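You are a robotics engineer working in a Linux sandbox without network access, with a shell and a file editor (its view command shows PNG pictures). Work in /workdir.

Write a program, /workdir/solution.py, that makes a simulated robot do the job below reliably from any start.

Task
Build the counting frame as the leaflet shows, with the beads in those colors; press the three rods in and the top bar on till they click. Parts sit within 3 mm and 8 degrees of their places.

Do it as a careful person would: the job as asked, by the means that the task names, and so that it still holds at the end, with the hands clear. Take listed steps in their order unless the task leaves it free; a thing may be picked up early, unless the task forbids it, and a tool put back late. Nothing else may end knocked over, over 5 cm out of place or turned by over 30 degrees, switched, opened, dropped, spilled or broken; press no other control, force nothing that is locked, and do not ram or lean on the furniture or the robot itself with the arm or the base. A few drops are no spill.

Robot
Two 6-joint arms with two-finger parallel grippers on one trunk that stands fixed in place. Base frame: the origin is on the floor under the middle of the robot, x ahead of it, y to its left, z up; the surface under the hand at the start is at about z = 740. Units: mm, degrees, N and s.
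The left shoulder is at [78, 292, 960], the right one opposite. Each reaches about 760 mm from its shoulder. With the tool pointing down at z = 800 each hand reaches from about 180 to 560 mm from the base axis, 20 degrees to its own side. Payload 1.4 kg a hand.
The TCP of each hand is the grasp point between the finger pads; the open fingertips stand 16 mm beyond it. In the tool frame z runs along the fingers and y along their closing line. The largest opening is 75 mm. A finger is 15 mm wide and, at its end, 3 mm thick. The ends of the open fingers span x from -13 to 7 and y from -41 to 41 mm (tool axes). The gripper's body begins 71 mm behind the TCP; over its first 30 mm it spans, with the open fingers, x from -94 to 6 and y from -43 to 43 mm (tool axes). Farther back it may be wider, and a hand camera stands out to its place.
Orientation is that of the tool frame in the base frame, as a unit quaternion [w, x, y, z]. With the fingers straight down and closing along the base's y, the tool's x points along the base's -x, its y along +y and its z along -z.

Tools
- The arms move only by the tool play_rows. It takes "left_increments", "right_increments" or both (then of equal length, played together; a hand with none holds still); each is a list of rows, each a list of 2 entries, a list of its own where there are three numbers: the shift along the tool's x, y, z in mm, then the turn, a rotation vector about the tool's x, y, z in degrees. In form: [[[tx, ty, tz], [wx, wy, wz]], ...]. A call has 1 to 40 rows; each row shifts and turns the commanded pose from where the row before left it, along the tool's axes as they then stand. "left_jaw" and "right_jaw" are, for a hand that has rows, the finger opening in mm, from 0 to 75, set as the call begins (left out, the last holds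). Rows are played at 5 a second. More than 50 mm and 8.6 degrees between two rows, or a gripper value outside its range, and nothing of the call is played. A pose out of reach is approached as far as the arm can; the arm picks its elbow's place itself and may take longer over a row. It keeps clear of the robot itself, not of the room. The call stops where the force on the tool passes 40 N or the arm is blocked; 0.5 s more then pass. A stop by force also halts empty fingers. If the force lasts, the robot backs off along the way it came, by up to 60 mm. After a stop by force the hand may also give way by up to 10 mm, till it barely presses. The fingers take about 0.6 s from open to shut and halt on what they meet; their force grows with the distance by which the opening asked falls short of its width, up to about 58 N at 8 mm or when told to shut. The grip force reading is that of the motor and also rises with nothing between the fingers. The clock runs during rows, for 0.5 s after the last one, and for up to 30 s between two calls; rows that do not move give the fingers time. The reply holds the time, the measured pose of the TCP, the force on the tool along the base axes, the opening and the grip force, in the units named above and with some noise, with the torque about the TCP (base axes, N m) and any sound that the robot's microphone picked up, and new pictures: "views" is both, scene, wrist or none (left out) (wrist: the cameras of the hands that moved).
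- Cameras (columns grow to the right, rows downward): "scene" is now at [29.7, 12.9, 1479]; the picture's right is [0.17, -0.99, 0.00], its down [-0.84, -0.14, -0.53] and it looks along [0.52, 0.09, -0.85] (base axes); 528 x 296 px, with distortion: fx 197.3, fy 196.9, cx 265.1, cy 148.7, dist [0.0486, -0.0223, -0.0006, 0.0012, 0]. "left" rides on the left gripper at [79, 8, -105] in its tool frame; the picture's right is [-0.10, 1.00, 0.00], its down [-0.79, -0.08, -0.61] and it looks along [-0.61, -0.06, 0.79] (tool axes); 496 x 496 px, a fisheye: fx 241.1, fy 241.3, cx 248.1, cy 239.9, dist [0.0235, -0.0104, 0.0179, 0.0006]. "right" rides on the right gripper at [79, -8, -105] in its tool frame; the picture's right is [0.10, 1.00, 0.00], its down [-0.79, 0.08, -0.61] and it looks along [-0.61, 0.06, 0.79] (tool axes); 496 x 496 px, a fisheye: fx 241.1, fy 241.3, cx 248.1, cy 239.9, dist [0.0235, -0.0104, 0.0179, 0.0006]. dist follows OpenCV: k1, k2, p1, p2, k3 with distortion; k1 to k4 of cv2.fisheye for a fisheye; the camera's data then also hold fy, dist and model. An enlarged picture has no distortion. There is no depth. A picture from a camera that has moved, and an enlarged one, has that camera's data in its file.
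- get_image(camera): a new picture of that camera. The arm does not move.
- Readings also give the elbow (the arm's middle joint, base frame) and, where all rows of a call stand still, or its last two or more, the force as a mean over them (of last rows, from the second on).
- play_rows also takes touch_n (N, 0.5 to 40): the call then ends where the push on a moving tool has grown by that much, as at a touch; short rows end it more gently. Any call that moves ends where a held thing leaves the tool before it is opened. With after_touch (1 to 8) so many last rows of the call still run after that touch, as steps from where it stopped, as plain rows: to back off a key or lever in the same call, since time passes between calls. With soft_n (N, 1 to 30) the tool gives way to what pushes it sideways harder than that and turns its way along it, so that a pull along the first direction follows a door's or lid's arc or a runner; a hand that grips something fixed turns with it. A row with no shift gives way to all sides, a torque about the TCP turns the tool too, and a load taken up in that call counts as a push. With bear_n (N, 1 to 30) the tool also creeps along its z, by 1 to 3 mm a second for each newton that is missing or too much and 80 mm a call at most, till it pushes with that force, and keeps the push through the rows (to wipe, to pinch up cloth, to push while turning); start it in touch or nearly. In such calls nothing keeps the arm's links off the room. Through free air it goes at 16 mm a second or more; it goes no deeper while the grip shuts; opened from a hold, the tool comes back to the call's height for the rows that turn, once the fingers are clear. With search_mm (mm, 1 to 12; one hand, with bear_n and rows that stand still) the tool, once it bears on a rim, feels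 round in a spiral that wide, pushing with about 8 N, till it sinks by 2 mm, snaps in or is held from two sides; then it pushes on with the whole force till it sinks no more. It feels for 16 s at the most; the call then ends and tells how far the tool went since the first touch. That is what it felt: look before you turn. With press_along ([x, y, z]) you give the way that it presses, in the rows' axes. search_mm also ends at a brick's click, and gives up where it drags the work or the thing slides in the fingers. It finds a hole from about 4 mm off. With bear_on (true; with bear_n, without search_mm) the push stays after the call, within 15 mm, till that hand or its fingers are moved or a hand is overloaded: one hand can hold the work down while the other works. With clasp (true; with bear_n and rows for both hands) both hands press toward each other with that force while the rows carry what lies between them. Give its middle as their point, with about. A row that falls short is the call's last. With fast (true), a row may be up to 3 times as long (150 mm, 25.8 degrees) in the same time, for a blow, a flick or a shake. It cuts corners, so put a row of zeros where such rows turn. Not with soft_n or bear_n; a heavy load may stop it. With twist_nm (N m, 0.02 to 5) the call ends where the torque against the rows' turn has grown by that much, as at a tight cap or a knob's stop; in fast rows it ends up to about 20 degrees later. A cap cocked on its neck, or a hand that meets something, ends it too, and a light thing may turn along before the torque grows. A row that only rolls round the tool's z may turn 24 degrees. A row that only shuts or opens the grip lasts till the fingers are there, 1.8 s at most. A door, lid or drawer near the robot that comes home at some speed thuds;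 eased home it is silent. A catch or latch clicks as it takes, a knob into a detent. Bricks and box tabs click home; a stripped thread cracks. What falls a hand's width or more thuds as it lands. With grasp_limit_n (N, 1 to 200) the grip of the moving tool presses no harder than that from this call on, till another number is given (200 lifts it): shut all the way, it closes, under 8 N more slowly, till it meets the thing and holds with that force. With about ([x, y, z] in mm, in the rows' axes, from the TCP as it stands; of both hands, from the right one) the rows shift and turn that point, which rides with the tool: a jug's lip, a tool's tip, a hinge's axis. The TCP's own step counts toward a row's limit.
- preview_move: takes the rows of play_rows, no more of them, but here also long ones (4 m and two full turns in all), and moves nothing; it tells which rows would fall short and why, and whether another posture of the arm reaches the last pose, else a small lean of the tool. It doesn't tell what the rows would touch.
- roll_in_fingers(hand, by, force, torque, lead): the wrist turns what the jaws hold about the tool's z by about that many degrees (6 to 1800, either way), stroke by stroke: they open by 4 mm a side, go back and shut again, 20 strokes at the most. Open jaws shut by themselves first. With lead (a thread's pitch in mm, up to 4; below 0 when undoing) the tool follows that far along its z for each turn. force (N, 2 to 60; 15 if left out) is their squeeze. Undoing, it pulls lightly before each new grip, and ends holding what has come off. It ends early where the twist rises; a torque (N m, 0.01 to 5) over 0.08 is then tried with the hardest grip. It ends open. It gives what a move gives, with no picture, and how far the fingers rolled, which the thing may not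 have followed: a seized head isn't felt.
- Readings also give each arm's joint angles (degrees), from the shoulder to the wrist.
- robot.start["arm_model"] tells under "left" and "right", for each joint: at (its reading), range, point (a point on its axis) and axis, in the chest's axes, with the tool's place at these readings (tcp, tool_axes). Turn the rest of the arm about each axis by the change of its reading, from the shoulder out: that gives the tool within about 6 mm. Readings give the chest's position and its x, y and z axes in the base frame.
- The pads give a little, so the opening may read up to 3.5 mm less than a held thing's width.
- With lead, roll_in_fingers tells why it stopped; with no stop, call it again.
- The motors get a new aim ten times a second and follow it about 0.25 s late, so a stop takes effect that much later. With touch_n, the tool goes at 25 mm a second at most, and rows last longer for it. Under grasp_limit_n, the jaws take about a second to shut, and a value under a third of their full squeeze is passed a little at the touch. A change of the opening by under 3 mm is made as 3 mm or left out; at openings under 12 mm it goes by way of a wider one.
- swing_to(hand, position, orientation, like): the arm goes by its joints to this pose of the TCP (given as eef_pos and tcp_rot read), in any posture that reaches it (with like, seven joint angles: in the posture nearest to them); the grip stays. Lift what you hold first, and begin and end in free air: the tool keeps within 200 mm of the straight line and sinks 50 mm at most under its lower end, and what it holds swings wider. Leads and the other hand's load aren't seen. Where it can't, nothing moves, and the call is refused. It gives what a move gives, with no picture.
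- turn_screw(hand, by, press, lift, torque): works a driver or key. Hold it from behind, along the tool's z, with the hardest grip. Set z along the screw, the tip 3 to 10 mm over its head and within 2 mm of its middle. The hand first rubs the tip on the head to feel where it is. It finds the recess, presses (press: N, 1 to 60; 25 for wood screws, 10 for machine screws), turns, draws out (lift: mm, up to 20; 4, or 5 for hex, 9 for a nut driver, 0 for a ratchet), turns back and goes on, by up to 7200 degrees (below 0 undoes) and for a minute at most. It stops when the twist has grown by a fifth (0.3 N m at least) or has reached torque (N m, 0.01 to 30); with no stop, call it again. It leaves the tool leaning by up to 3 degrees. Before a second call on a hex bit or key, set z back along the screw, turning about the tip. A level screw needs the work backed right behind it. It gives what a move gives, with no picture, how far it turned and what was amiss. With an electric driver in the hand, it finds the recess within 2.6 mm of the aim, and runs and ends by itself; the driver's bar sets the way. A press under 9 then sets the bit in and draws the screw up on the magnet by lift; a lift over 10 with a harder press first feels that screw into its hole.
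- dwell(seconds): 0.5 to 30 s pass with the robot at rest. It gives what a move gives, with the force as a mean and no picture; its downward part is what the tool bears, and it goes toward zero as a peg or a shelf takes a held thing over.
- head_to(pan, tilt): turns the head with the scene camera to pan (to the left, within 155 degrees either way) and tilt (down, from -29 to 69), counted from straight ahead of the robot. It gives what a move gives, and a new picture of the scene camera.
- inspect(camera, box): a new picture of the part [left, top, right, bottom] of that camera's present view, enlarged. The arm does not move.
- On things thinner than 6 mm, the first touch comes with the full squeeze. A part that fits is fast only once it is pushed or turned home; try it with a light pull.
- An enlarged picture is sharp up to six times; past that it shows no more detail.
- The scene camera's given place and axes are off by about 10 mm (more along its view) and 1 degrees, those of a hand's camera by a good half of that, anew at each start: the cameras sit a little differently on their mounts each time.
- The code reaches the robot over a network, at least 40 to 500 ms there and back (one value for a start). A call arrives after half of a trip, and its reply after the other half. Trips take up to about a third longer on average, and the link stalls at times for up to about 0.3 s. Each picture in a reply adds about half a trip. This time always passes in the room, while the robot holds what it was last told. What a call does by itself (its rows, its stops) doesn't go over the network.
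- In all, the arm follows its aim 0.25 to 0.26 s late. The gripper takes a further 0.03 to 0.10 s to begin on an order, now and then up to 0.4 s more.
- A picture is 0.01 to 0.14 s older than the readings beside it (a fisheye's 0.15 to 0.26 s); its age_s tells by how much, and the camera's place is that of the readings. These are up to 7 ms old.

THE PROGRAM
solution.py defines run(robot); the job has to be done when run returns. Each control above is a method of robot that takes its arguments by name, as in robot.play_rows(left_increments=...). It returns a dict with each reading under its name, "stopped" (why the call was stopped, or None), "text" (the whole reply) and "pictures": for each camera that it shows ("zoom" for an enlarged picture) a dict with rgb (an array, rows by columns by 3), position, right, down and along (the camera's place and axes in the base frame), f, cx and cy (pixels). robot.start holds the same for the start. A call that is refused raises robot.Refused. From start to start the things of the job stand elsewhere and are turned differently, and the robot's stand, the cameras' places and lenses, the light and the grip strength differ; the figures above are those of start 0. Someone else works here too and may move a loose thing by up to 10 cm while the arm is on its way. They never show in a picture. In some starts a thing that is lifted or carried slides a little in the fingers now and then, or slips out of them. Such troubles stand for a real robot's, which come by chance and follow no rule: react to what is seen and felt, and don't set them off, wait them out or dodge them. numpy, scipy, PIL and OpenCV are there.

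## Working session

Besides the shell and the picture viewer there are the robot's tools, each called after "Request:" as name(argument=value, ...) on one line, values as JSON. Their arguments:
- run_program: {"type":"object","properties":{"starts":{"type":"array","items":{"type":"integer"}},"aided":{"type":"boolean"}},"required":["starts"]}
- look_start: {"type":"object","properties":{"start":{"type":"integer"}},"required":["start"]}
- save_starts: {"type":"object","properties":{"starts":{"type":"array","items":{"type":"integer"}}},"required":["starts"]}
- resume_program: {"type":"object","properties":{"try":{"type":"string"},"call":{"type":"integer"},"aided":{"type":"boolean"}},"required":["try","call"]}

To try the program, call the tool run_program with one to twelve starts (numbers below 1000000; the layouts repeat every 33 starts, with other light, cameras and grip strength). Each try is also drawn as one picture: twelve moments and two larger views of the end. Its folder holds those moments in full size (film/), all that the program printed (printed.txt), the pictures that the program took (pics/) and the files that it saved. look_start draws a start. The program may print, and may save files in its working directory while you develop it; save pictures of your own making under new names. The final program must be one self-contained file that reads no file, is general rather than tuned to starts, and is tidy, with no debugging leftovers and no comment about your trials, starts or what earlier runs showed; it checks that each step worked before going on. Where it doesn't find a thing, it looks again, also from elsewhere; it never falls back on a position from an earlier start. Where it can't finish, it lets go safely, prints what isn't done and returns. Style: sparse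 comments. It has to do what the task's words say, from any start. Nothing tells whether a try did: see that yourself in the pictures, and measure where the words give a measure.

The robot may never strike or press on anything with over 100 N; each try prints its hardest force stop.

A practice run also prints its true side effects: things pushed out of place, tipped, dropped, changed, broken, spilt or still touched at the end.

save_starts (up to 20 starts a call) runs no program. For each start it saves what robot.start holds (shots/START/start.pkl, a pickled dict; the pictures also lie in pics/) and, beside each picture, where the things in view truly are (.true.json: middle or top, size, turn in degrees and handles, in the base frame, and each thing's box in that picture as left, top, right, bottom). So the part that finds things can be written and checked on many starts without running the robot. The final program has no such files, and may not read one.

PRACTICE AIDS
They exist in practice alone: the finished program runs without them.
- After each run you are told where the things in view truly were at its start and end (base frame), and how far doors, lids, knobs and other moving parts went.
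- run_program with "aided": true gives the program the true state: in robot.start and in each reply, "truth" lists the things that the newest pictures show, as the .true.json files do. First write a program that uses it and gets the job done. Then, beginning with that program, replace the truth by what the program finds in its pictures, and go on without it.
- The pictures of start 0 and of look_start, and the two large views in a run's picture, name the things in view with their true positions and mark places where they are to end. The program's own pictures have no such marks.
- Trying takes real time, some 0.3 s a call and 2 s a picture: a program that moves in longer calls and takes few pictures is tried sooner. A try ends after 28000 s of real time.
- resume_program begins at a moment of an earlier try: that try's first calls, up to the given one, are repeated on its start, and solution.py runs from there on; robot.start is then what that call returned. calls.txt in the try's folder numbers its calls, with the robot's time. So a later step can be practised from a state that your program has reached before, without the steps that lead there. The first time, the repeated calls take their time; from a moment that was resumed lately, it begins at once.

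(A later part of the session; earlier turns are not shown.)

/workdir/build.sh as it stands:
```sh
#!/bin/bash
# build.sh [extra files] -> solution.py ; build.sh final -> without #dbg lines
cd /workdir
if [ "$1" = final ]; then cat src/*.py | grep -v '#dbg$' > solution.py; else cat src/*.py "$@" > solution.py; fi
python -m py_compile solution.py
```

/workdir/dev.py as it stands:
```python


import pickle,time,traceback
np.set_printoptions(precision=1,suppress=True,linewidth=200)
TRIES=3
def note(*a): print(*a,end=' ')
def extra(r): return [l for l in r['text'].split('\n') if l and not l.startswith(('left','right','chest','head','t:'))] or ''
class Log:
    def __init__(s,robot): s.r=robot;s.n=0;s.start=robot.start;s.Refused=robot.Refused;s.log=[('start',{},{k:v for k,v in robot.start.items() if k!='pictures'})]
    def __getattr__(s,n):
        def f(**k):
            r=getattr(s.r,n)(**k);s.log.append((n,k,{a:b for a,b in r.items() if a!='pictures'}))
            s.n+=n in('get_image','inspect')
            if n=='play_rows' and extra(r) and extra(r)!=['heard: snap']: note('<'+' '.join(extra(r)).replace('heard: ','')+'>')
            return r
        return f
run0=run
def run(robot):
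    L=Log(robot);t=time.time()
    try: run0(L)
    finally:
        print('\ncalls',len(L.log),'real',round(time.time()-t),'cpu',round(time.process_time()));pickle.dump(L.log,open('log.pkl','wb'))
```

```bash
cd /workdir && cat src/g_plan.py src/a_geom.py
```

```text
# ---------------------------------------------------------------- keeping clear

SLAB_FRONT, SLAB_HEIGHTS = 172.0, (775.0, 875.0)


class Body:
    """A hand and its load, each solid with the room that it is to keep."""

    def __init__(self, arm, gap, load=None, grip=None):
        solids, margins = list(hand_solids(arm.name, round(gap))), [1.5, 2.5, 4] * 2 + [6] * 5
        floors = [0, 2, 4] * 2 + [5] * 5
        if load is not None:
            solids += [Solid(carry(grip, s.points)) for s in load.model.solids]
        extra = [5] * (len(solids) - len(margins))
        self.normals = np.vstack([s.normals for s in solids])
        self.offsets = np.concatenate([s.offsets - m for s, m in zip(solids, margins + extra)])
        self.starts = np.cumsum([0] + [len(s.offsets) for s in solids[:-1]])
        self.points = np.vstack([s.points for s in solids])
        self.floors = np.concatenate([np.full(len(s.points), f) for s, f in zip(solids, floors + extra)])

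    def room(self, T, balls, tips=0.0):
        """The least room to spare with the tool at T; the fingertips are given so much more."""
        corners = carry(T, self.points)
        room = min(40.0, (corners[:, 2] - TABLE - np.where(self.floors, self.floors, -tips)).min())
        x, y, z = corners.T
        room = min(room, np.max([x - SLAB_FRONT, SLAB_HEIGHTS[0] - z, z - SLAB_HEIGHTS[1]], 0).min(),
                   norm([x - 60, np.abs(y) - 300, z - 960], axis=0).min() - 80)
        near = balls[((balls[:, :3] > corners.min(0) - 30) & (balls[:, :3] < corners.max(0) + 30)).all(1)]
        if len(near):
            out = (near[:, :3] - T[:3, 3]) @ (T[:3, :3] @ self.normals.T) + self.offsets
            room = min(room, (np.maximum.reduceat(out, self.starts, 1).min(1) - near[:, 3]).min())
        return room


def forearm_room(hand, q, balls):
    """The room left by the forearm, the wrist's link and the wrist's outer motor."""
    _, elbow, wrist, hub = chain(hand, q)[1]
    out = spin(2, -SIDE[hand] * q[0]) @ spin(1, q[1:4].sum() - 180)[:, 0]
    limbs = ((elbow, wrist, 58), (wrist, hub, 50), (hub, hub + 85 * out, 48))
    near = balls[balls[:, 2] > min(b[2] for _, b, _ in limbs) - 100, :3]
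    room = 40.0
    for a, b, r in limbs if len(near) else ():
        s = np.clip((near - a) @ (b - a) / norm(b - a) ** 2, 0, 1)
        room = min(room, norm(near - a - s[:, None] * (b - a), axis=1).min() - r - 6)
    return room


def within_reach(arm, T):
    for _ in range(25):
        q, spare = arm.joints(T)
        if spare > 2:
            return T
        T = shifted(T, (6 if q[2] < 100 else -6) * unit((60, 300 * SIDE[arm.name], T[2, 3]) - T[:3, 3]))
    return None


def sweep(hand, stops, pace):
    """Joint angles through these stops, so many mm apart at the tool."""
    path = []
    for a, b in zip(stops, stops[1:]):
        poses = [chain(hand, a + (b - a) * s)[0] for s in (0, 0.25, 0.5, 0.75, 1)]
        steps = np.array([step_of(inv(A) @ B) for A, B in zip(poses, poses[1:])])
        n = int(4 * max(norm(steps[:, :3], axis=1).max() / pace,
                        norm(steps[:, 3:], axis=1).max() / min(7.5, pace / 3))) + 1
        path += [a + (b - a) * (i + 1) / n for i in range(n)]
    return path


def route(arm, goal, body, balls):
    """Stops (joint angles) of a low, clear way to the goal, and the room along it."""
    start, name = arm.pose, arm.name
    ends = np.array([start[:3, 3], goal[:3, 3]])
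    rooms = np.array([body.room(T, balls) for T in (start, goal)])

    def ways():
        yield []
        for top in TABLE + np.array([70, 110, 150, 190, 230, 270, 330]):
            lifts = [raised(T, top - T[2, 3]) for T in (start, goal) if T[2, 3] < top]
            yield from ([T] for T in lifts)
            yield from [lifts] * (len(lifts) == 2)
            for back in (50, 120):
                yield [shifted(raised(T, max(0, top - T[2, 3])), -back * unit(T[:3, 2] * (1, 1, 0)))
                       for T in (start, goal)]
        rng = np.random.default_rng(0)
        for _ in range(60):
            yield [shifted(T, rng.uniform((-110, -90, 0), (40, 90, 200))) for T in (start, goal)]

    best = (-np.inf, None)
    for vias in ways():
        vias = [within_reach(arm, T) for T in vias]
        if any(T is None for T in vias):
            continue
        stops, least = [solve(name, T)[0] for T in [start] + vias + [goal]], np.inf
        for q in sweep(name, stops, 14):
            T = chain(name, q)[0]
            wanted = min(14, (rooms + 0.2 * norm(ends - T[:3, 3], axis=1)).min() - 1.5)
            least = min(least, min(body.room(T, balls), forearm_room(name, q, balls)) - wanted)
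            if least < best[0]:
                break
        if least > best[0]:
            best = (least, stops)
        if least >= 0:
            break
    return best[1], best[0]


# ---------------------------------------------------------------- ways to take and put

WIDTH = {"bead": 34.0, "beam": 28.0, "bar": 28.0, "rod": 12.0, "foot": 20.0}
OPEN = {"bead": 48.0, "beam": 42.0, "bar": 42.0, "rod": 30.0, "foot": 40.0}
TILTS = (0, 10, 20, 28, 35, 40, 44, 48, 51)
ROD_TOP = ROD_FOOT + ROD
ROD_END = np.array([0, 0, -ROD / 2])
LEAN = 15.0


def tool_at(point, yaw, tilt, pad):
    R = tool_turn(yaw, tilt)
    return frame(point - R @ pad, R)


def table_grasp(point, yaw, tilt):
    """The tool's pose with the fingertips just over the table, on both sides of a point."""
    s, c = np.sin(np.radians(tilt)), np.cos(np.radians(tilt))
    x, corner = 6 * s - 1, 7.8 if tilt > 0 else -4.1
    return tool_at(point, yaw, tilt, (x, 0, 16 - (point[2] - TABLE - 2.5 - (corner - x) * s) / c))


def cost_at(arm, body, balls, poses, tips=0.0):
    """What it costs an arm to be at these poses, in reach, posture and room."""
    costs = []
    for T in poses:
        q, spare = arm.joints(T, 2)
        if spare < 0:
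            return np.inf
        costs.append(3 * np.exp(-spare / 8) + ((q[4] - 90) / 70) ** 2 + (q[5] / 130) ** 2
                     + max(0, q[2] - 140) / 10)
    room = forearm_room(arm.name, q, balls)
    for T in poses:
        room = min(room, body.room(T, balls, tips))
        if room < 0:
            return np.inf
    return max(costs) + 4 * np.exp(-room / 2.5)


class Hold:
    """A way to take a thing: the tool's pose in the thing's frame, and where it comes from."""

    def __init__(self, arm, thing, T, away, key, cost):
        self.arm, self.thing, self.away, self.key, self.cost = arm, thing, away, key, cost
        self.G = inv(thing.pose) @ T

    def tool(self, share=0.0):
        return shifted(self.thing.pose @ self.G, share * self.away)


def grasps(thing, finely):
    """Tool poses round a thing, each with its way in, what is alike for putting, and a cost."""
    T = thing.pose
    if thing.shape == "bead" and finely:
        for yaw, tilt, back in itertools.product(range(-90, 91, 3), range(30, 55, 2), (0, 14)):
            yield table_grasp(T[:3, 3], yaw, tilt), 28 * UP - back * spin(2, yaw)[:, 0], tilt, 1
    elif thing.shape == "bead":
        for yaw, tilt in itertools.product(range(-135, 136, 10), (-15,) + TILTS):
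            yield table_grasp(T[:3, 3], yaw, tilt), 42 * UP, tilt, ((tilt - 20) / 35) ** 2
    elif thing.kind == "foot":
        for x, yaw, tilt, z in itertools.product((-POST_X, POST_X), range(-90, 91, 10), (45, 55, 62), (55, 70, 85)):
            tool = tool_at(carry(T, (x, 0, z)), yaw, tilt, (0, 0, 7))
            yield tool, 25 * UP - 60 * spin(2, yaw)[:, 0], x, (z - 55) / 15
    elif thing.kind != "rod":
        for side, tilt, off in itertools.product((0, 180), (-15,) + TILTS[:-1], (0, 21, -21, 61)):
            yaw = yaw_of(T) + side
            tool = table_grasp(T[:3, 3] - off * spin(2, yaw)[:, 0], yaw, tilt)
            yield tool, 45 * UP, (tilt, off), ((tilt - 10) / 40) ** 2 + abs(off) / 25
    elif lean_of(T) < 20:
        for yaw, tilt, z in itertools.product(range(-100, 101, 10), (35, 45, 55), (80, 92, 104)):
            tool = tool_at(carry(T, (0, 0, z - RACK_FLOOR - ROD / 2)), yaw, tilt, (-3, 0, 4))
            yield tool, 25 * UP - 60 * spin(2, yaw)[:, 0], (tilt, z), ((tilt - 45) / 20) ** 2 + (z - 80) / 20
    else:
        for side, tilt, off in itertools.product((0, 180), (-35, -28, -15) + TILTS, (-12, 5, 18)):
            yaw = np.degrees(np.arctan2(T[1, 2], T[0, 2])) + side
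            yield table_grasp(carry(T, (0, 0, off)), yaw, tilt), 42 * UP, (side, tilt, off), abs(off - 5) / 30


def holds(arms, thing, balls, finely=False):
    found = []
    for arm in arms:
        body = Body(arm, OPEN[thing.shape])
        for T, away, key, cost in grasps(thing, finely):
            path = [T, shifted(T, 0.4 * away), shifted(T, away)] + [raised(T, 35)] * bool(thing.holder)
            found.append(Hold(arm, thing, T, away, key, cost + cost_at(arm, body, balls, path[::-1], 12)))
    found = sorted((h for h in found if h.cost < np.inf), key=lambda h: h.cost)
    return found if found or finely or thing.shape != "bead" else holds(arms, thing, balls, True)


def entry(thing, seat):
    """How far over its seat a part first meets the frame."""
    top = {"rod": PLATE, "bead": ROD_TOP}.get(thing.shape, POST_TOP)
    return top + half_height(thing.kind) - seat[2, 3]


def leaning(T, lean):
    """A rod at T with its top leant by so many degrees, as a level vector, about its lower end."""
    end = carry(T, ROD_END)
    return frame(end, turn(np.cross(UP, lean))) @ shifted(T, -end)


def backed(T):
    return shifted(T, -45 * unit(T[:3, 2] * (1, 1, 0)))


def rod_leans(arm, T, balls):
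    """Leans for a rod at T that are clear of the frame, best across the plane of the arm."""
    heading = -SIDE[arm.name] * arm.joints(frame(T[:3, 3], DOWN))[0][0]
    for off, side in itertools.product((0, 15, -15, 30, -30), (90, -90)):
        lean = LEAN * spin(2, heading + side + off)[:, 0]
        rod = np.vstack([carry(leaning(T, lean * s), MODELS["rod"].balls[4:, :3]) for s in (0.6, 0.85, 1.1)])
        if (norm(rod[:, None] - balls[:, :3], axis=2) - balls[:, 3]).min() > 8:
            yield lean, abs(off) / 25


def best_put(arm, thing, G, seat, foot, balls):
    """The cost, the part's turn, and its height at release (for a rod, its lean) at a seat."""
    body, top, best = Body(arm, WIDTH[thing.shape] + 6), entry(thing, seat), (np.inf, -1, 0)
    leans = list(rod_leans(arm, raised(foot @ seat, top), balls)) if thing.kind == "rod" else []
    most = {"bead": top - 20, "beam": 20}.get(thing.shape, 0)
    for yaw in range(0, 360, 180 if thing.shape in ("beam", "bar") else 10):
        T = foot @ seat @ flat(0, 0, 0, yaw)
        poses = [raised(T, z) @ G for z in (top + 14, (top + most) / 2, most)]
        if thing.kind == "rod":
            poses.append(backed(T @ G))
        cost = cost_at(arm, body, balls, poses)
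        if cost >= best[0]:
            continue
        for lean, extra in leans:
            leant = [leaning(raised(T, z), lean * s) @ G for z, s in ((top + 10, 1), (top, 1), (top, 0.5))]
            best = min(best, (max(cost, cost_at(arm, body, balls, leant)) + extra, yaw, tuple(lean)))
        for z in [] if thing.kind == "rod" else list(np.arange(most, 1, -8)) + [0]:
            cost = max(cost, cost_at(arm, body, balls, [raised(T, z) @ G]))
            if cost >= best[0]:
                break
            best = min(best, (cost + (max(0, z - 40) / 25 if thing.shape == "bead" else z / 10), yaw, z))
    return best


def best_lay(arm, thing, G, spot, balls):
    """The cost of laying a part at this spot of the table, and its pose there."""
    body, best = Body(arm, OPEN[thing.shape]), (np.inf, spot)
    for yaw in range(0, 360, 15 if thing.shape == "bead" else 180):
        T = spot @ flat(0, 0, 0, yaw)
        cost = cost_at(arm, body, balls, [raised(T, z) @ G for z in (40, 15, 2)], 12)
        best = (cost, T) if cost < best[0] else best
    return best


def plan(arms, things, seat, foot, balls_without, puts):
    """The best hold by which one of these things can be brought straight to a seat."""
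    best = (np.inf, None)
    for thing in things:
        balls = balls_without(thing)
        for hold in holds(arms, thing, balls):
            if hold.cost >= best[0]:
                break
            key = (hold.arm.name, hold.key)
            if key not in puts:
                puts[key] = best_put(hold.arm, thing, hold.G, seat, foot, balls)[0]
            if hold.cost + puts[key] < best[0]:
                best = (hold.cost + puts[key], hold)
    return best


# ---------------------------------------------------------------- ways to pull things nearer

GYRATION = 85.0


def dragged(T, point, by):
    """The poses that a thing at T goes through as this point of it is pulled over the table."""
    n = int(norm(by) / 12) + 1
    for _ in range(n):
        lever = np.cross(UP, T[:3, :3] @ point) / GYRATION
        move = np.linalg.solve(np.eye(3) + np.outer(lever, lever), by / n)
        T = frame(T[:3, 3] + move, spin(2, np.degrees(lever @ move / GYRATION)) @ T[:3, :3])
        yield T


def room_on_table(thing, poses, balls):
    """The least level room between a thing at these poses and what else lies there."""
    low = balls[balls[:, 2] < TABLE + 40]
    P = np.vstack([thing.model.balls_at(T) for T in poses])
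    P = P[P[:, 2] < TABLE + 40]
    far, i = cKDTree(low[:, :2]).query(P[:, :2])
    return (far - low[i, 3] - P[:, 3]).min()


def hooks(thing, yaw, tilt):
    """Points of a part, in a hole or past its far edge, where a fingertip can catch it."""
    if thing.kind == "bar":
        across = spin(2, yaw)[:, 0] @ thing.pose[:3, 1]
        y = 17 * np.sign(across) + 11.5 * np.tan(np.radians(tilt)) * across
        return [(x, y, -3) for x in (-65, 0, 65) if abs(across) > 0.8]
    return [(x, 0, half_height(thing.kind) - 7) for x in ((-POST_X, 0, POST_X) if thing.kind == "beam" else (0,))]


def hook_holds(arms, thing, balls):
    """For each point that a fingertip can catch, the ways to do so and their headings."""
    found = {}
    for arm in arms:
        shut = Body(arm, 0)
        for yaw, tilt, roll in itertools.product(range(-90, 91, 6), range(30, 59, 4), (0, -35, 35, -70, 70)):
            R = tool_turn(yaw, tilt) @ spin(2, roll)
            for point in hooks(thing, yaw, tilt):
                T = frame(carry(thing.pose, point) - R @ (7.8, -2.8 * np.sign(roll), 16), R)
                cost = cost_at(arm, shut, balls, [raised(T, 25), T], 12) + abs(roll) / 70
                if cost < np.inf:
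                    found.setdefault(point[0], []).append(Hold(arm, thing, T, 25 * UP, (yaw, point), cost))
    return [sorted(options, key=lambda hold: hold.cost) for options in found.values()]


def best_rake(arms, thing, balls, ground):
    """A hold for the shut fingertips, a pull and the part's pose after it, to where it can be taken."""
    found, stand_in, shut = [], Thing(thing.kind, Belief()), {arm: Body(arm, 0) for arm in arms}
    near = min(8, room_on_table(thing, [thing.pose], balls) - 2)
    lengths, aside = ((30, 60), 25) if thing.kind == "bar" else ((20, 40, 60, 85, 115, 150), 80)
    for options, length, way in itertools.product(hook_holds(arms, thing, balls), lengths, range(-105, 106, 15)):
        by = -length * spin(2, way)[:, 0]
        poses = list(dragged(thing.pose, options[0].key[1], by))
        if room_on_table(thing, poses, balls) < near or norm(ground - poses[-1][:2, 3], axis=1).min() > 15:
            continue
        for hold in [hold for hold in options if abs(hold.key[0] - way) < aside][:25]:
            path = [shifted(hold.tool(), s * by) for s in (0.25, 0.5, 0.75, 1)]
            cost = max(hold.cost, cost_at(hold.arm, shut[hold.arm], balls, path, 12))
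            if cost < np.inf:
                gain = by @ unit((60, 300 * SIDE[hold.arm.name], TABLE) - thing.pose[:3, 3])
                found.append((cost + abs(hold.key[0] - way) / 60 - gain / 30, hold, by, poses[-1]))
                break
    best = (np.inf, None)
    for cost, hold, by, T in sorted(found, key=lambda rake: rake[0])[:30]:
        stand_in.put(T)
        then = min([h.cost for h in holds(arms, stand_in, balls)] + [12])
        if cost + then < best[0]:
            best = (cost + then, (hold, by, T))
        if then < 2.5:
            break
    return best[1]


def bar_reach(arms, foot):
    """The reach to spare where the long parts are held over the posts."""
    return max(arm.joints(tool_at(carry(foot, (0, 0, POST_TOP + 22)), yaw_of(foot) + side, tilt, (3, 0, 12)))[1]
               for arm in arms for side in (0, 180) for tilt in (10, 28, 40, 48))


def best_haul(arms, foot, balls):
    """A hold on a post, a pull and the foot's pose after it, that bring the frame within reach."""
    options = holds(arms, foot, np.vstack([balls, foot.model.balls_at(foot.pose)]))
    best = (np.inf, None)
    for hold in {(h.arm, h.key): h for h in options[::-1]}.values():
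        for length, way in itertools.product((20, 32, 45), range(120, 241, 20)):
            by = length * spin(2, way)[:, 0]
            poses = list(dragged(foot.pose, (hold.key, 0, 0), by))
            path = [shifted(hold.tool(s), by) for s in (0, 1)]
            cost = (hold.cost + cost_at(hold.arm, Body(hold.arm, OPEN["foot"]), balls, path) + length / 30
                    - min(bar_reach(arms, poses[-1]), 30) / 3 + max(0, 5 - room_on_table(foot, poses, balls)) / 3)
            if cost < best[0]:
                best = (cost, (hold, by, poses[-1]))
    return best[1]

"""Builds the counting frame: rods, beads, middle beam, yellow beads, top bar."""
import functools
import itertools

import cv2
import numpy as np
from scipy.spatial import ConvexHull, cKDTree
from scipy.spatial.transform import Rotation

TABLE = 740.0
HANDS = ("left", "right")
SIDE = {"left": 1, "right": -1}
UP = np.array([0.0, 0.0, 1.0])
norm = np.linalg.norm


# ---------------------------------------------------------------- geometry

def spin(axis, degrees):
    c, s = np.cos(np.radians(degrees)), np.sin(np.radians(degrees))
    i, j = (axis + 1) % 3, (axis + 2) % 3
    R = np.eye(3)
    R[i, i], R[i, j], R[j, i], R[j, j] = c, -s, s, c
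    return R


def frame(p=(0, 0, 0), R=None):
    T = np.eye(4)
    T[:3, 3] = p
    if R is not None:
        T[:3, :3] = R
    return T


def flat(x, y, z, yaw=0.0):
    return frame((x, y, z), spin(2, yaw))


def inv(T):
    return frame(-T[:3, :3].T @ T[:3, 3], T[:3, :3].T)


def carry(T, P):
    return np.asarray(P, float) @ T[:3, :3].T + T[:3, 3]


def turn(degrees):
    return cv2.Rodrigues(np.radians(np.array(degrees, float)))[0]


def turn_of(R):
    return np.degrees(Rotation.from_matrix(R).as_rotvec())


def step(v):
    return frame(v[:3], turn(v[3:]))


def step_of(T):
    return np.r_[T[:3, 3], turn_of(T[:3, :3])]


def shifted(T, by):
    return frame(T[:3, 3] + by, T[:3, :3])


def raised(T, by):
    return shifted(T, UP * by)


def between(A, B, s):
    R = A[:3, :3] @ turn(s * turn_of(A[:3, :3].T @ B[:3, :3]))
    return frame((1 - s) * A[:3, 3] + s * B[:3, 3], R)


def yaw_of(T):
    return np.degrees(np.arctan2(T[1, 0], T[0, 0]))


def wrap(a, period=360.0):
    return (a + period / 2) % period - period / 2


def unit(v):
    return v / (norm(v, axis=-1, keepdims=True) + 1e-12)


def lean_of(T):
    return np.degrees(np.arccos(np.clip(T[2, 2], -1, 1)))


def aligning(a, b):
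    """The least rotation that takes direction a to direction b."""
    c = np.cross(a, b)
    return turn(unit(c) * np.degrees(np.arctan2(norm(c), a @ b)))


def circle(r, z, x=0.0, y=0.0, n=32):
    a = np.arange(n) * 2 * np.pi / n
    return np.c_[x + r * np.cos(a), y + r * np.sin(a), np.full(n, float(z))]


def lathe(profile, x=0.0, y=0.0, n=32):
    return np.vstack([circle(r, z, x, y, n) for r, z in profile])


def block(xs, ys, zs):
    return np.array(list(itertools.product(xs, ys, zs)), float)


def oblong(x, y, z):
    return np.array([[-x, -y, z], [x, -y, z], [x, y, z], [-x, y, z]], float)


class Solid:
    """A convex body, for hiding and for clearance."""

    def __init__(self, points):
        planes = np.unique(ConvexHull(points).equations.round(4), axis=0)
        self.points, self.normals, self.offsets = points, planes[:, :3], planes[:, 3]
        self.centre = (points.min(0) + points.max(0)) / 2
        self.radius = norm(points - self.centre, axis=1).max()

    def distance(self, P):
        return (P @ self.normals.T + self.offsets).max(-1)

    def hides(self, eye, P, margin):
        a = self.normals @ eye + self.offsets - margin
        d = (P - eye) @ self.normals.T
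        d[np.abs(d) < 1e-9] = 1e-9
        t = -a / d
        enter = np.maximum(np.where(d < 0, t, 0).max(1), 0)
        leave = np.minimum(np.where(d > 0, t, 1).min(1), 1 - 2.0 / norm(P - eye, axis=1))
        return enter < leave
```

```bash
cd /workdir && cat src/c_vision.py src/d_models.py; ./build.sh dev.py
```

```text
# ---------------------------------------------------------------- pictures

# hue from, hue to, least and most saturation, least brightness (grey is 1)
COLOURS = {
    "red": (-14, 11, 0.42, 2, 0.09),
    "blue": (210, 255, 0.40, 2, 0.09),
    "green": (98, 155, 0.36, 2, 0.07),
    "yellow": (41, 64, 0.52, 2, 0.22),
    "orange": (11, 29, 0.48, 2, 0.25),
    "brown": (13, 32, 0.42, 2, 0.18),
    "brass": (28, 54, 0.66, 2, 0.20),
    "tan": (27, 62, 0.19, 0.64, 0.42),
    "white": (0, 360, -1, 0.17, 0.85),
}


def ramp(x, width):
    return np.clip(0.5 + x / width, 0, 1)


def likeness(rgb, colour):
    hsv = cv2.cvtColor(rgb, cv2.COLOR_RGB2HSV)
    h, s, v = hsv[..., 0], hsv[..., 1], hsv[..., 2]
    if colour == "black":
        return ramp(0.55 - v, 0.2) * ramp(0.12 - s * v, 0.06)
    h0, h1, s0, s1, v0 = COLOURS[colour]
    hue = 1.0 if h1 - h0 >= 360 else ramp((h1 - h0) / 2 - np.abs(wrap(h - (h0 + h1) / 2)), 5)
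    return hue * ramp(s - s0, 0.12) * ramp(s1 - s, 0.1) * ramp(v - v0, min(v0, 0.15))


def grey_of(rgb):
    rgb = rgb.reshape(-1, 3).astype(np.float32)
    top = rgb.max(1)
    dull = (top > 70) & (top < 245) & (top - rgb.min(1) < 0.2 * top)
    return np.median(rgb[dull & (rgb[:, 1] < 0.527 * (rgb[:, 0] + rgb[:, 2]))], 0)


class Picture:
    def __init__(self, data, grey):
        self.rgb = cv2.GaussianBlur(data["rgb"].astype(np.float32), (0, 0), 0.7) / grey
        self.size = np.array(self.rgb.shape[1::-1])
        self.f = np.array([data["f"], data.get("fy", data["f"])])
        self.c = np.array([data["cx"], data["cy"]])
        self.lens, self.k = data.get("model"), data.get("dist")
        u, _, vt = np.linalg.svd(np.array([data["right"], data["down"], data["along"]]).T)
        self.read = frame(data["position"], u @ vt)
        self.pose = self.read

    def bend(self, r):
        k, r2 = self.k, r * r
        if self.lens == "fisheye":
            return 1 + r2 * (k[0] + r2 * (k[1] + r2 * (k[2] + r2 * k[3])))
        return 1 + r2 * (k[0] + r2 * k[1]) if self.lens else np.ones_like(r)

    def pixels(self, P):
        """Pixels of points given in the camera's frame."""
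        side = norm(P[..., :2], axis=-1) + 1e-9
        if self.lens == "fisheye":
            r = np.arctan2(side, P[..., 2])
        else:
            r = side / np.maximum(P[..., 2], 1e-3)
        return P[..., :2] * (r * self.bend(np.minimum(r, 1.5)) / side)[..., None] * self.f + self.c

    def rays(self, uv):
        u = (np.asarray(uv, float) - self.c) / self.f
        r = bent = norm(u, axis=-1) + 1e-9
        for _ in range(8):
            r = bent / self.bend(r)
        angle = r if self.lens == "fisheye" else np.arctan(r)
        return np.concatenate([u * (np.sin(angle) / bent)[..., None], np.cos(angle)[..., None]], -1)

    def project(self, P):
        return self.pixels(carry(inv(self.pose), P))

    def on_level(self, uv, z):
        d = self.rays(uv) @ self.pose[:3, :3].T
        return self.pose[:3, 3] + d * (z - self.pose[2, 3]) / np.minimum(d[..., 2:], -1e-3)

    def shows(self, uv, rim=3):
        inside = ((uv >= rim) & (uv < self.size - 1 - rim)).all(-1)
        return inside & (norm(uv - self.c, axis=-1) < 272) if self.lens == "fisheye" else inside

    def sample(self, uv):
        return cv2.remap(self.rgb, uv.astype(np.float32), None, cv2.INTER_LINEAR,
                         borderMode=cv2.BORDER_REPLICATE)


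class Edge:
    """The outline of a convex body or, given the way it faces, the rim of a flat patch or hole."""

    def __init__(self, points, colour, solid=0, facing=None, hole=False, heights=None, dense=1.0):
        self.points, self.colour, self.solid = points, colour, solid
        self.facing, self.hole, self.heights, self.dense = facing, hole, heights, dense
        self.centre = points.mean(0)

    def moved(self, T, solid):
        return Edge(carry(T, self.points), self.colour, self.solid + solid,
                    None if self.facing is None else T[:3, :3] @ self.facing, self.hole,
                    self.heights and tuple(np.add(self.heights, T[2, 3])), self.dense)

    def samples(self, eye, f):
        """Points along the edge, and points a little off the coloured side."""
        if self.facing is not None and unit(eye - self.centre) @ self.facing < 0.15:
            return np.zeros((2, 0, 3))
        along = unit(self.centre - eye)
        across = aligning(UP, along)[:, :2]
        d = self.points - eye
        plane = (d @ across) / np.maximum(d @ along, 1.0)[:, None]
        ring = cv2.convexHull(plane.astype(np.float32) * 1000, returnPoints=False).ravel()
        if len(ring) < 3:
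            return np.zeros((2, 0, 3))
        a, b = d[ring], d[np.roll(ring, -1)]
        normals = unit(np.cross(a, b)) * (1 if self.hole else -1)
        normals *= np.sign(np.sum(np.cross(a, b) @ along))
        ends = np.cumsum(norm(unit(b) - unit(a), axis=1))
        n = int(np.clip(self.dense * ends[-1] * f / 5, 14, 90 * self.dense))
        at = (np.arange(n) + 0.5) / n * ends[-1]
        i = np.searchsorted(ends, at)
        begins = np.r_[0, ends[:-1]]
        s = ((at - begins[i]) / (ends[i] - begins[i]))[:, None]
        ra, rb = norm(a[i], axis=1)[:, None], norm(b[i], axis=1)[:, None]
        s = s * ra / (s * ra + (1 - s) * rb)
        P = eye + a[i] * (1 - s) + b[i] * s
        keep = np.ones(n, bool)
        if self.heights:
            keep = (P[:, 2] > self.heights[0]) & (P[:, 2] < self.heights[1])
        return np.array([P, P + normals[i] * 0.1])[:, keep]


def visible_edges(pic, model, T, screens):
    """Unhidden edge points of a model at T (camera frame), their pixels, normals and colours."""
    eye = inv(T)[:3, 3]
    parts = [e.samples(eye, pic.f[0]) for e in model.edges]
    P, Q = np.concatenate(parts, 1)
    index = np.repeat(np.arange(len(parts)), [p.shape[1] for p in parts])
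    C = carry(T, P)
    uv = pic.pixels(C)
    keep = pic.shows(uv) & (C[:, 2] > 15)
    own = np.array([e.solid for e in model.edges])[index]
    for i, solid in enumerate(model.solids):
        keep &= (own == i) | ~solid.hides(eye, P, 0.4)
    for solid, to_solid, margin in screens:
        if keep.any():
            keep[keep] = ~solid.hides(to_solid[:3, 3], carry(to_solid, C[keep]), margin)
    normal = unit(pic.pixels(carry(T, Q[keep])) - uv[keep])
    return P[keep], uv[keep], normal, np.array([e.colour for e in model.edges])[index[keep]]


def find_edges(pic, uv, normal, colours, reach, rim):
    """How far along each normal its edge lies (px), how well it shows, and whether it could."""
    pitch = max(0.5, reach.max() / 28)
    half, gap, deep = (max(1, round(px / pitch)) for px in (1.0, 2.0, max(rim, 2.0)))
    n = int(np.ceil(reach.max() / pitch)) + deep + 1
    t = np.arange(-n, n + 1) * pitch
    line = uv[:, None] + t[:, None] * normal[:, None]
    side = normal[:, None, ::-1] * [1, -1]
    rgb = (pic.sample(line - side) + pic.sample(line) + pic.sample(line + side)) / 3
    change = np.roll(rgb, half, 1) - np.roll(rgb, -half, 1)
    strength = norm(change, axis=2)
    score, blind = np.zeros_like(strength), rgb[:, n].max(1) < 0.12
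    for colour in set(colours):
        k = colours == colour
        like = likeness(rgb[k], colour)
        inner, outer = np.maximum(np.roll(like, gap, 1), 0.7 * np.roll(like, deep, 1)), np.roll(like, -gap, 1)
        blind[k] |= np.minimum(inner, outer)[:, n] > 0.5
        if colour in ("white", "black"):
            strength[k] = np.maximum(change[k].sum(2) * (0.6 if colour == "white" else -0.6), 0)
            outer = outer * 0.3
        score[k] = strength[k] / (strength[k] + 0.25) * inner * (1 - 0.8 * outer)
    peak = (strength >= np.roll(strength, 1, 1)) & (strength > np.roll(strength, -1, 1))
    score *= peak & (np.abs(t) <= reach[:, None])
    best = (score * np.exp(-0.7 * (t / reach[:, None]) ** 2)).argmax(1).clip(1, 2 * n - 1)
    rows = np.arange(len(uv))
    a, b, c = (strength[rows, best + i] for i in (-1, 0, 1))
    offset = t[best] + pitch * np.clip(0.5 * (a - c) / np.minimum(a - 2 * b + c, -1e-6), -1, 1)
    return offset, np.clip((score[rows, best] - 0.04) / 0.3, 0, 1), blind


class Fit:
    """A model's pose in the camera's frame, fitted to the edges in pictures from one place.

    The seventh unknown is how far all edges seem to lie outward, in pixels.
    """

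    def __init__(self, pics, model, guess, cover, screens=(), reach=6.0):
        prior = np.pad(np.linalg.inv(cover), (0, 1))
        prior[6, 6] = 1 / 0.25**2
        self.pose, self.share, self.count = guess, 0.0, 0
        T = guess
        for mm in [reach * 0.6**i for i in range(8) if reach * 0.6**i > 1.2] + [1.2, 1.0]:
            found = list(filter(None, (self.measure(pic, model, T, screens, mm) for pic in pics)))
            if not found:
                return
            J, offset, weight, blind, scale = (np.concatenate(x) for x in zip(*found))
            drift, v = np.r_[step_of(inv(guess) @ T), 0], np.zeros(7)
            for width in (0.7, 0.45, 0.3, 0.2, 0.2):
                soft = np.maximum(scale * width, 0.45)
                w = weight / (1 + ((offset - J @ v) / soft) ** 2) ** 2 / (2 * soft) ** 2
                info = J.T @ (J * w[:, None])
                v = np.linalg.solve(info + prior, J.T @ (w * offset) - prior @ drift)
            T = T @ step(v[:6])
        hit = (weight > 0.15) & (np.abs(offset - J @ v) < np.maximum(0.9, 0.45 * scale))
        self.pose, self.count = T, int(hit.sum())
        due, ways = np.where(blind & ~hit, 0.35, 1), np.abs(unit(J[:, :3])) > 0.1
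        self.share = min(self.count / due.sum(), 0.2 + ((hit * 1.0 @ ways + 1) / (due @ ways + 1)).min())
        self.info = info[:6, :6] - np.outer(info[6, :6], info[6, :6]) / (info[6, 6] + prior[6, 6])
        self.pull = (self.info + prior[:6, :6]) @ step_of(inv(guess) @ T)

    @staticmethod
    def measure(pic, model, T, screens, mm):
        P, uv, normal, colours = visible_edges(pic, model, T, screens)
        if len(P) < 6:
            return None
        per_mm = pic.f[0] / norm(carry(T, P), axis=1)
        scale = np.maximum(mm * per_mm, 2.0)
        J = [((pic.pixels(carry(T @ step(e * 0.02), P)) - uv) * normal).sum(1) / 0.02
             for e in np.eye(6)]
        return np.transpose(J + [np.ones(len(P))]), *find_edges(pic, uv, normal, colours, scale, per_mm.mean()), scale

    def finding(self, floor):
        """W and r such that W times the step from the guess is r, with unit noise."""
        value, axes = np.linalg.eigh(self.info)
        value, axes = value[value > 1e-3], axes[:, value > 1e-3]
        noise = np.diag(max(1.0, self.count / 60) / value) + axes.T @ np.diag(np.square(floor)) @ axes
        white = np.linalg.inv(np.linalg.cholesky(noise))
        return white @ axes.T, white @ (axes.T @ self.pull / value)


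class TopView:
    """Pictures from one place, laid out on a level just over the table."""

    CORNER, CELL, SHAPE, LEVEL = np.array([150.0, -660.0]), 2.0, (350, 620), TABLE + 10

    def __init__(self, pics):
        P = self.place(np.moveaxis(np.indices(self.SHAPE), 0, -1))
        P = np.dstack([P, np.full(self.SHAPE, self.LEVEL)])
        self.pic, self.then, self.rgb = pics[0], pics[0].pose, np.zeros(P.shape, np.float32)
        for pic in pics:
            C = carry(inv(pic.pose), P)
            uv = pic.pixels(C)
            shown = pic.shows(uv, 1) & (C[..., 2] > 20)
            self.rgb[shown] = pic.sample(uv)[shown]

    def place(self, cells):
        return self.CORNER + np.asarray(cells) * self.CELL

    def peaks(self, score, least, apart, most):
        score = score.copy()
        for _ in range(most):
            i, j = np.unravel_index(score.argmax(), score.shape)
            if score[i, j] < least:
                return
            yield i, j
            cv2.circle(score, (int(j), int(i)), int(apart), -1, -1)

    def at_height(self, xy, z):
        """Where a point of this view lies, by the camera's pose as it is now believed."""
        ray = self.pic.pose[:3, :3] @ carry(inv(self.then), (*xy, self.LEVEL))
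        return (self.pic.pose[:3, 3] + ray * (z - self.pic.pose[2, 3]) / ray[2])[:2]

    def discs(self, colour, most=9):
        r = norm(np.indices((31, 31)) - 15, axis=0) * self.CELL
        inner, outer = (r > 7) & (r < 15), (r > 23) & (r < 28)
        kernel = inner / inner.sum() - 1.2 * outer / outer.sum()
        score = cv2.filter2D(likeness(self.rgb, colour), -1, kernel.astype(np.float32))
        return [flat(*self.at_height(self.place(cell), TABLE + 8), TABLE + 8)
                for cell in self.peaks(score, 0.35, 26 / self.CELL, most)]

    def oblongs(self, colour, length, width, top, most=4):
        """Likely places (x, y and yaw) of a box of this colour and size."""
        like = likeness(self.rgb, colour)
        if colour == "white":
            like *= ramp(self.rgb.min(2) - 1.15, 0.3)
        like = cv2.resize(like, None, fx=0.5, fy=0.5, interpolation=cv2.INTER_AREA)
        u, v = (np.indices((67, 67)) - 33) * 2 * self.CELL
        scores, yaws = [], np.arange(0, 180, 4.0)
        for a in np.radians(yaws):
            out = np.maximum(np.abs(u * np.cos(a) + v * np.sin(a)) - length / 2,
                             np.abs(v * np.cos(a) - u * np.sin(a)) - width / 2)
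            inner, outer = ramp(-out, 4), ramp(6 - np.abs(out - 12), 4)
            scores.append(cv2.filter2D(like, -1, (inner / inner.sum() - outer / outer.sum())))
        scores = np.array(scores)
        return [(*self.at_height(self.place((2 * i + 0.5, 2 * j + 0.5)), top), yaws[scores[:, i, j].argmax()])
                for i, j in self.peaks(scores.max(0), 0.25, 20 / self.CELL, most)]


# ---------------------------------------------------------------- the kit and the gripper

PLATE, SHOULDER, NECK, POST_TOP = 24.0, 101.0, 140.0, 152.0
PITCH, POST_X, DOT_Y = 42.0, 80.0, -31.0
ROD, FERRULE, ROD_FOOT = 140.0, 15.0, 9.0
RACK_PITCH, RACK_FLOOR, RACK_TOP = 44.0, 3.5, 26.0
COLUMNS = ("red", "blue", "green")
HALF_HEIGHT = {"bead": 8.0, "beam": 6.0, "bar": 8.5, "rod": ROD / 2, "foot": 0.0, "rack": 0.0}


class Model:
    """Edges to see it by, solids that hide things, and balls that fill it."""

    def __init__(self, edges, solids, balls=()):
        self.edges, self.solids = edges, [Solid(s) for s in solids]
        self.balls = np.vstack(balls) if len(balls) else np.zeros((0, 4))
        points = np.vstack([e.points for e in edges])
        self.centre = (points.min(0) + points.max(0)) / 2
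        self.radius = norm(points - self.centre, axis=1).max()

    def balls_at(self, T):
        return np.c_[carry(T, self.balls[:, :3]), self.balls[:, 3]]


def joined(parts):
    """One model of several, each given by its kind and its pose."""
    edges, solids, balls = [], [], []
    for kind, T in parts:
        edges += [e.moved(T, len(solids)) for e in MODELS[kind].edges]
        solids += [carry(T, s.points) for s in MODELS[kind].solids]
        balls.append(MODELS[kind].balls_at(T))
    return Model(edges, solids, balls)


def balls_in(low, high, r=5.0):
    spans = [np.linspace(a + r, b - r, int(np.ceil((b - a - 2 * r) / 9)) + 1)
             for a, b in zip(low, high)]
    P = block(spans[0], spans[1], spans[2][-1:])
    return np.c_[P, np.full(len(P), r + 0.5)]


def balls_up(x, z0, z1, r):
    z = np.linspace(z0 + r, z1 - r, int((z1 - z0) / 6))
    return np.c_[np.full(len(z), x), np.zeros(len(z)), z, np.full(len(z), r + 0.5)]


def bead_model(colour):
    arc = np.linspace(0, np.pi / 2, 5)
    profile = [(12 + 5 * np.sin(a), s * (3 + 5 * np.cos(a))) for s in (-1, 1) for a in arc]
    edges = [Edge(lathe(profile, n=48), colour)]
    edges += [Edge(circle(6.5, s * 6.7), colour, facing=s * UP, hole=True) for s in (-1, 1)]
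    solid = lathe([(14, -8), (17, -4), (17, 4), (14, 8)], n=12)
    return Model(edges, [solid], [np.c_[circle(9, 0, n=8), np.full(8, 8.5)]])


def rod_model():
    h = ROD / 2
    profile, joint = [(6, -h), (6, h - 4), (3.5, h)], FERRULE - h
    edges = [Edge(lathe(profile), "tan", heights=(joint + 1, h + 1), dense=1.5),
             Edge(lathe([(6, -h), (6, joint)]), "brass", heights=(-h - 1, joint - 0.5), dense=2)]
    return Model(edges, [lathe(profile, n=8)], [balls_up(0, -h, h, 6)])


def beam_model():
    edges = []
    for s in (-1, 1):
        edges.append(Edge(oblong(95, 14, 6 * s), "white", facing=s * UP, dense=2))
        for x, r in ((-POST_X, 8.5), (-PITCH, 6.5), (0, 6.5), (PITCH, 6.5), (POST_X, 8.5)):
            edges.append(Edge(circle(r, 6 * s, x), "white", facing=s * UP, hole=True))
    return Model(edges, [block((-95, 95), (-14, 14), (-6, 6))],
                 [balls_in((-95, -14, -6), (95, 14, 6))])


def bar_model():
    body = block((-95, 95), (-14, 14), (-8.5, 8.5))
    return Model([Edge(body, "orange", dense=2.5)], [body],
                 [balls_in((-95, -14, -8.5), (95, 14, 8.5))])


def rack_model():
    body = block((-62, 62), (-18, 18), (0, RACK_TOP))
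    return Model([Edge(body, "brown", dense=2)], [body],
                 [balls_in((-62, -18, 0), (62, 18, RACK_TOP))])


def foot_model():
    edges = [Edge(block((-100, 100), (-45, 45), (9, PLATE)), "tan", dense=2)]
    solids = [block((-100, 100), (-45, 45), (0, PLATE))]
    balls = [balls_in((-100, -45, 0), (100, 45, PLATE))]
    for x in (-POST_X, POST_X):
        for r, z0, z1 in ((10, PLATE, SHOULDER), (8, SHOULDER, NECK), (5, NECK, POST_TOP)):
            profile = [(r, z0), (r, z1 - 1), (r - 1, z1)]
            span = (z0 + (1 if z0 > PLATE else -1), z1 + (1 if z1 == POST_TOP else -2))
            edges.append(Edge(lathe(profile, x), "brown", len(solids), heights=span))
            solids.append(lathe(profile[:2], x, n=10))
            balls.append(balls_up(x, z0 - r, z1 + r / 3, r))
    for i, colour in enumerate(COLUMNS):
        x = (i - 1) * PITCH
        edges.append(Edge(circle(6.25, PLATE, x), "tan", facing=UP, hole=True))
        edges.append(Edge(circle(6.8, PLATE, x, DOT_Y), colour, facing=UP))
    return Model(edges, solids, balls)


def finger_parts(gap):
    """Tip, middle and root of both fingers; a section is z, least x, inner y and thickness."""
    sections = [(16, -4.1, 0, 2.8), (-8, -24.3, 0.5, 7.7), (-45, -57.4, 4.5, 21.8), (-63, -94, 3, 27)]
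    corners = [np.array([[x, y, z], [7.8, 0, z], [7.8, t, z], [x, y + 2.5, z]])
               for z, x, y, t in sections]
    return [(np.vstack(corners[i:i + 2]) + [0, gap / 2, 0]) * [1, s, 1]
            for s in (-1, 1) for i in range(3)]


def finger_model(gap):
    spans = [(-7, 30), (-44, -9), None] * 2
    return Model([Edge(p, "black", heights=s, dense=2)
                  for p, s in zip(finger_parts(gap), spans) if s], [])


@functools.cache
def hand_solids(hand, gap):
    """Fingers, palm, motor and wrist, and last the camera's stalk and the camera."""
    wide = max(44, gap / 2 + 27)
    camera = frame((86, 8 * SIDE[hand], -115), spin(1, -38))
    return [Solid(p) for p in finger_parts(gap) + [
        block((-94, 8), (-wide, wide), (-63, -76)),
        block((-94, 6), (-44, 44), (-76, -96)),
        lathe([(33, -96), (33, -200)], -44, n=10),
        block((-20, 80), (-9, 9), (-109, -121)),
        carry(camera, block((-13, 13), (-13, 13), (-13, 13)))]]


MODELS = {"rod": rod_model(), "beam": beam_model(), "bar": bar_model(), "rack": rack_model(),
          "foot": foot_model(), **{c: bead_model(c) for c in COLUMNS + ("yellow",)}}
```

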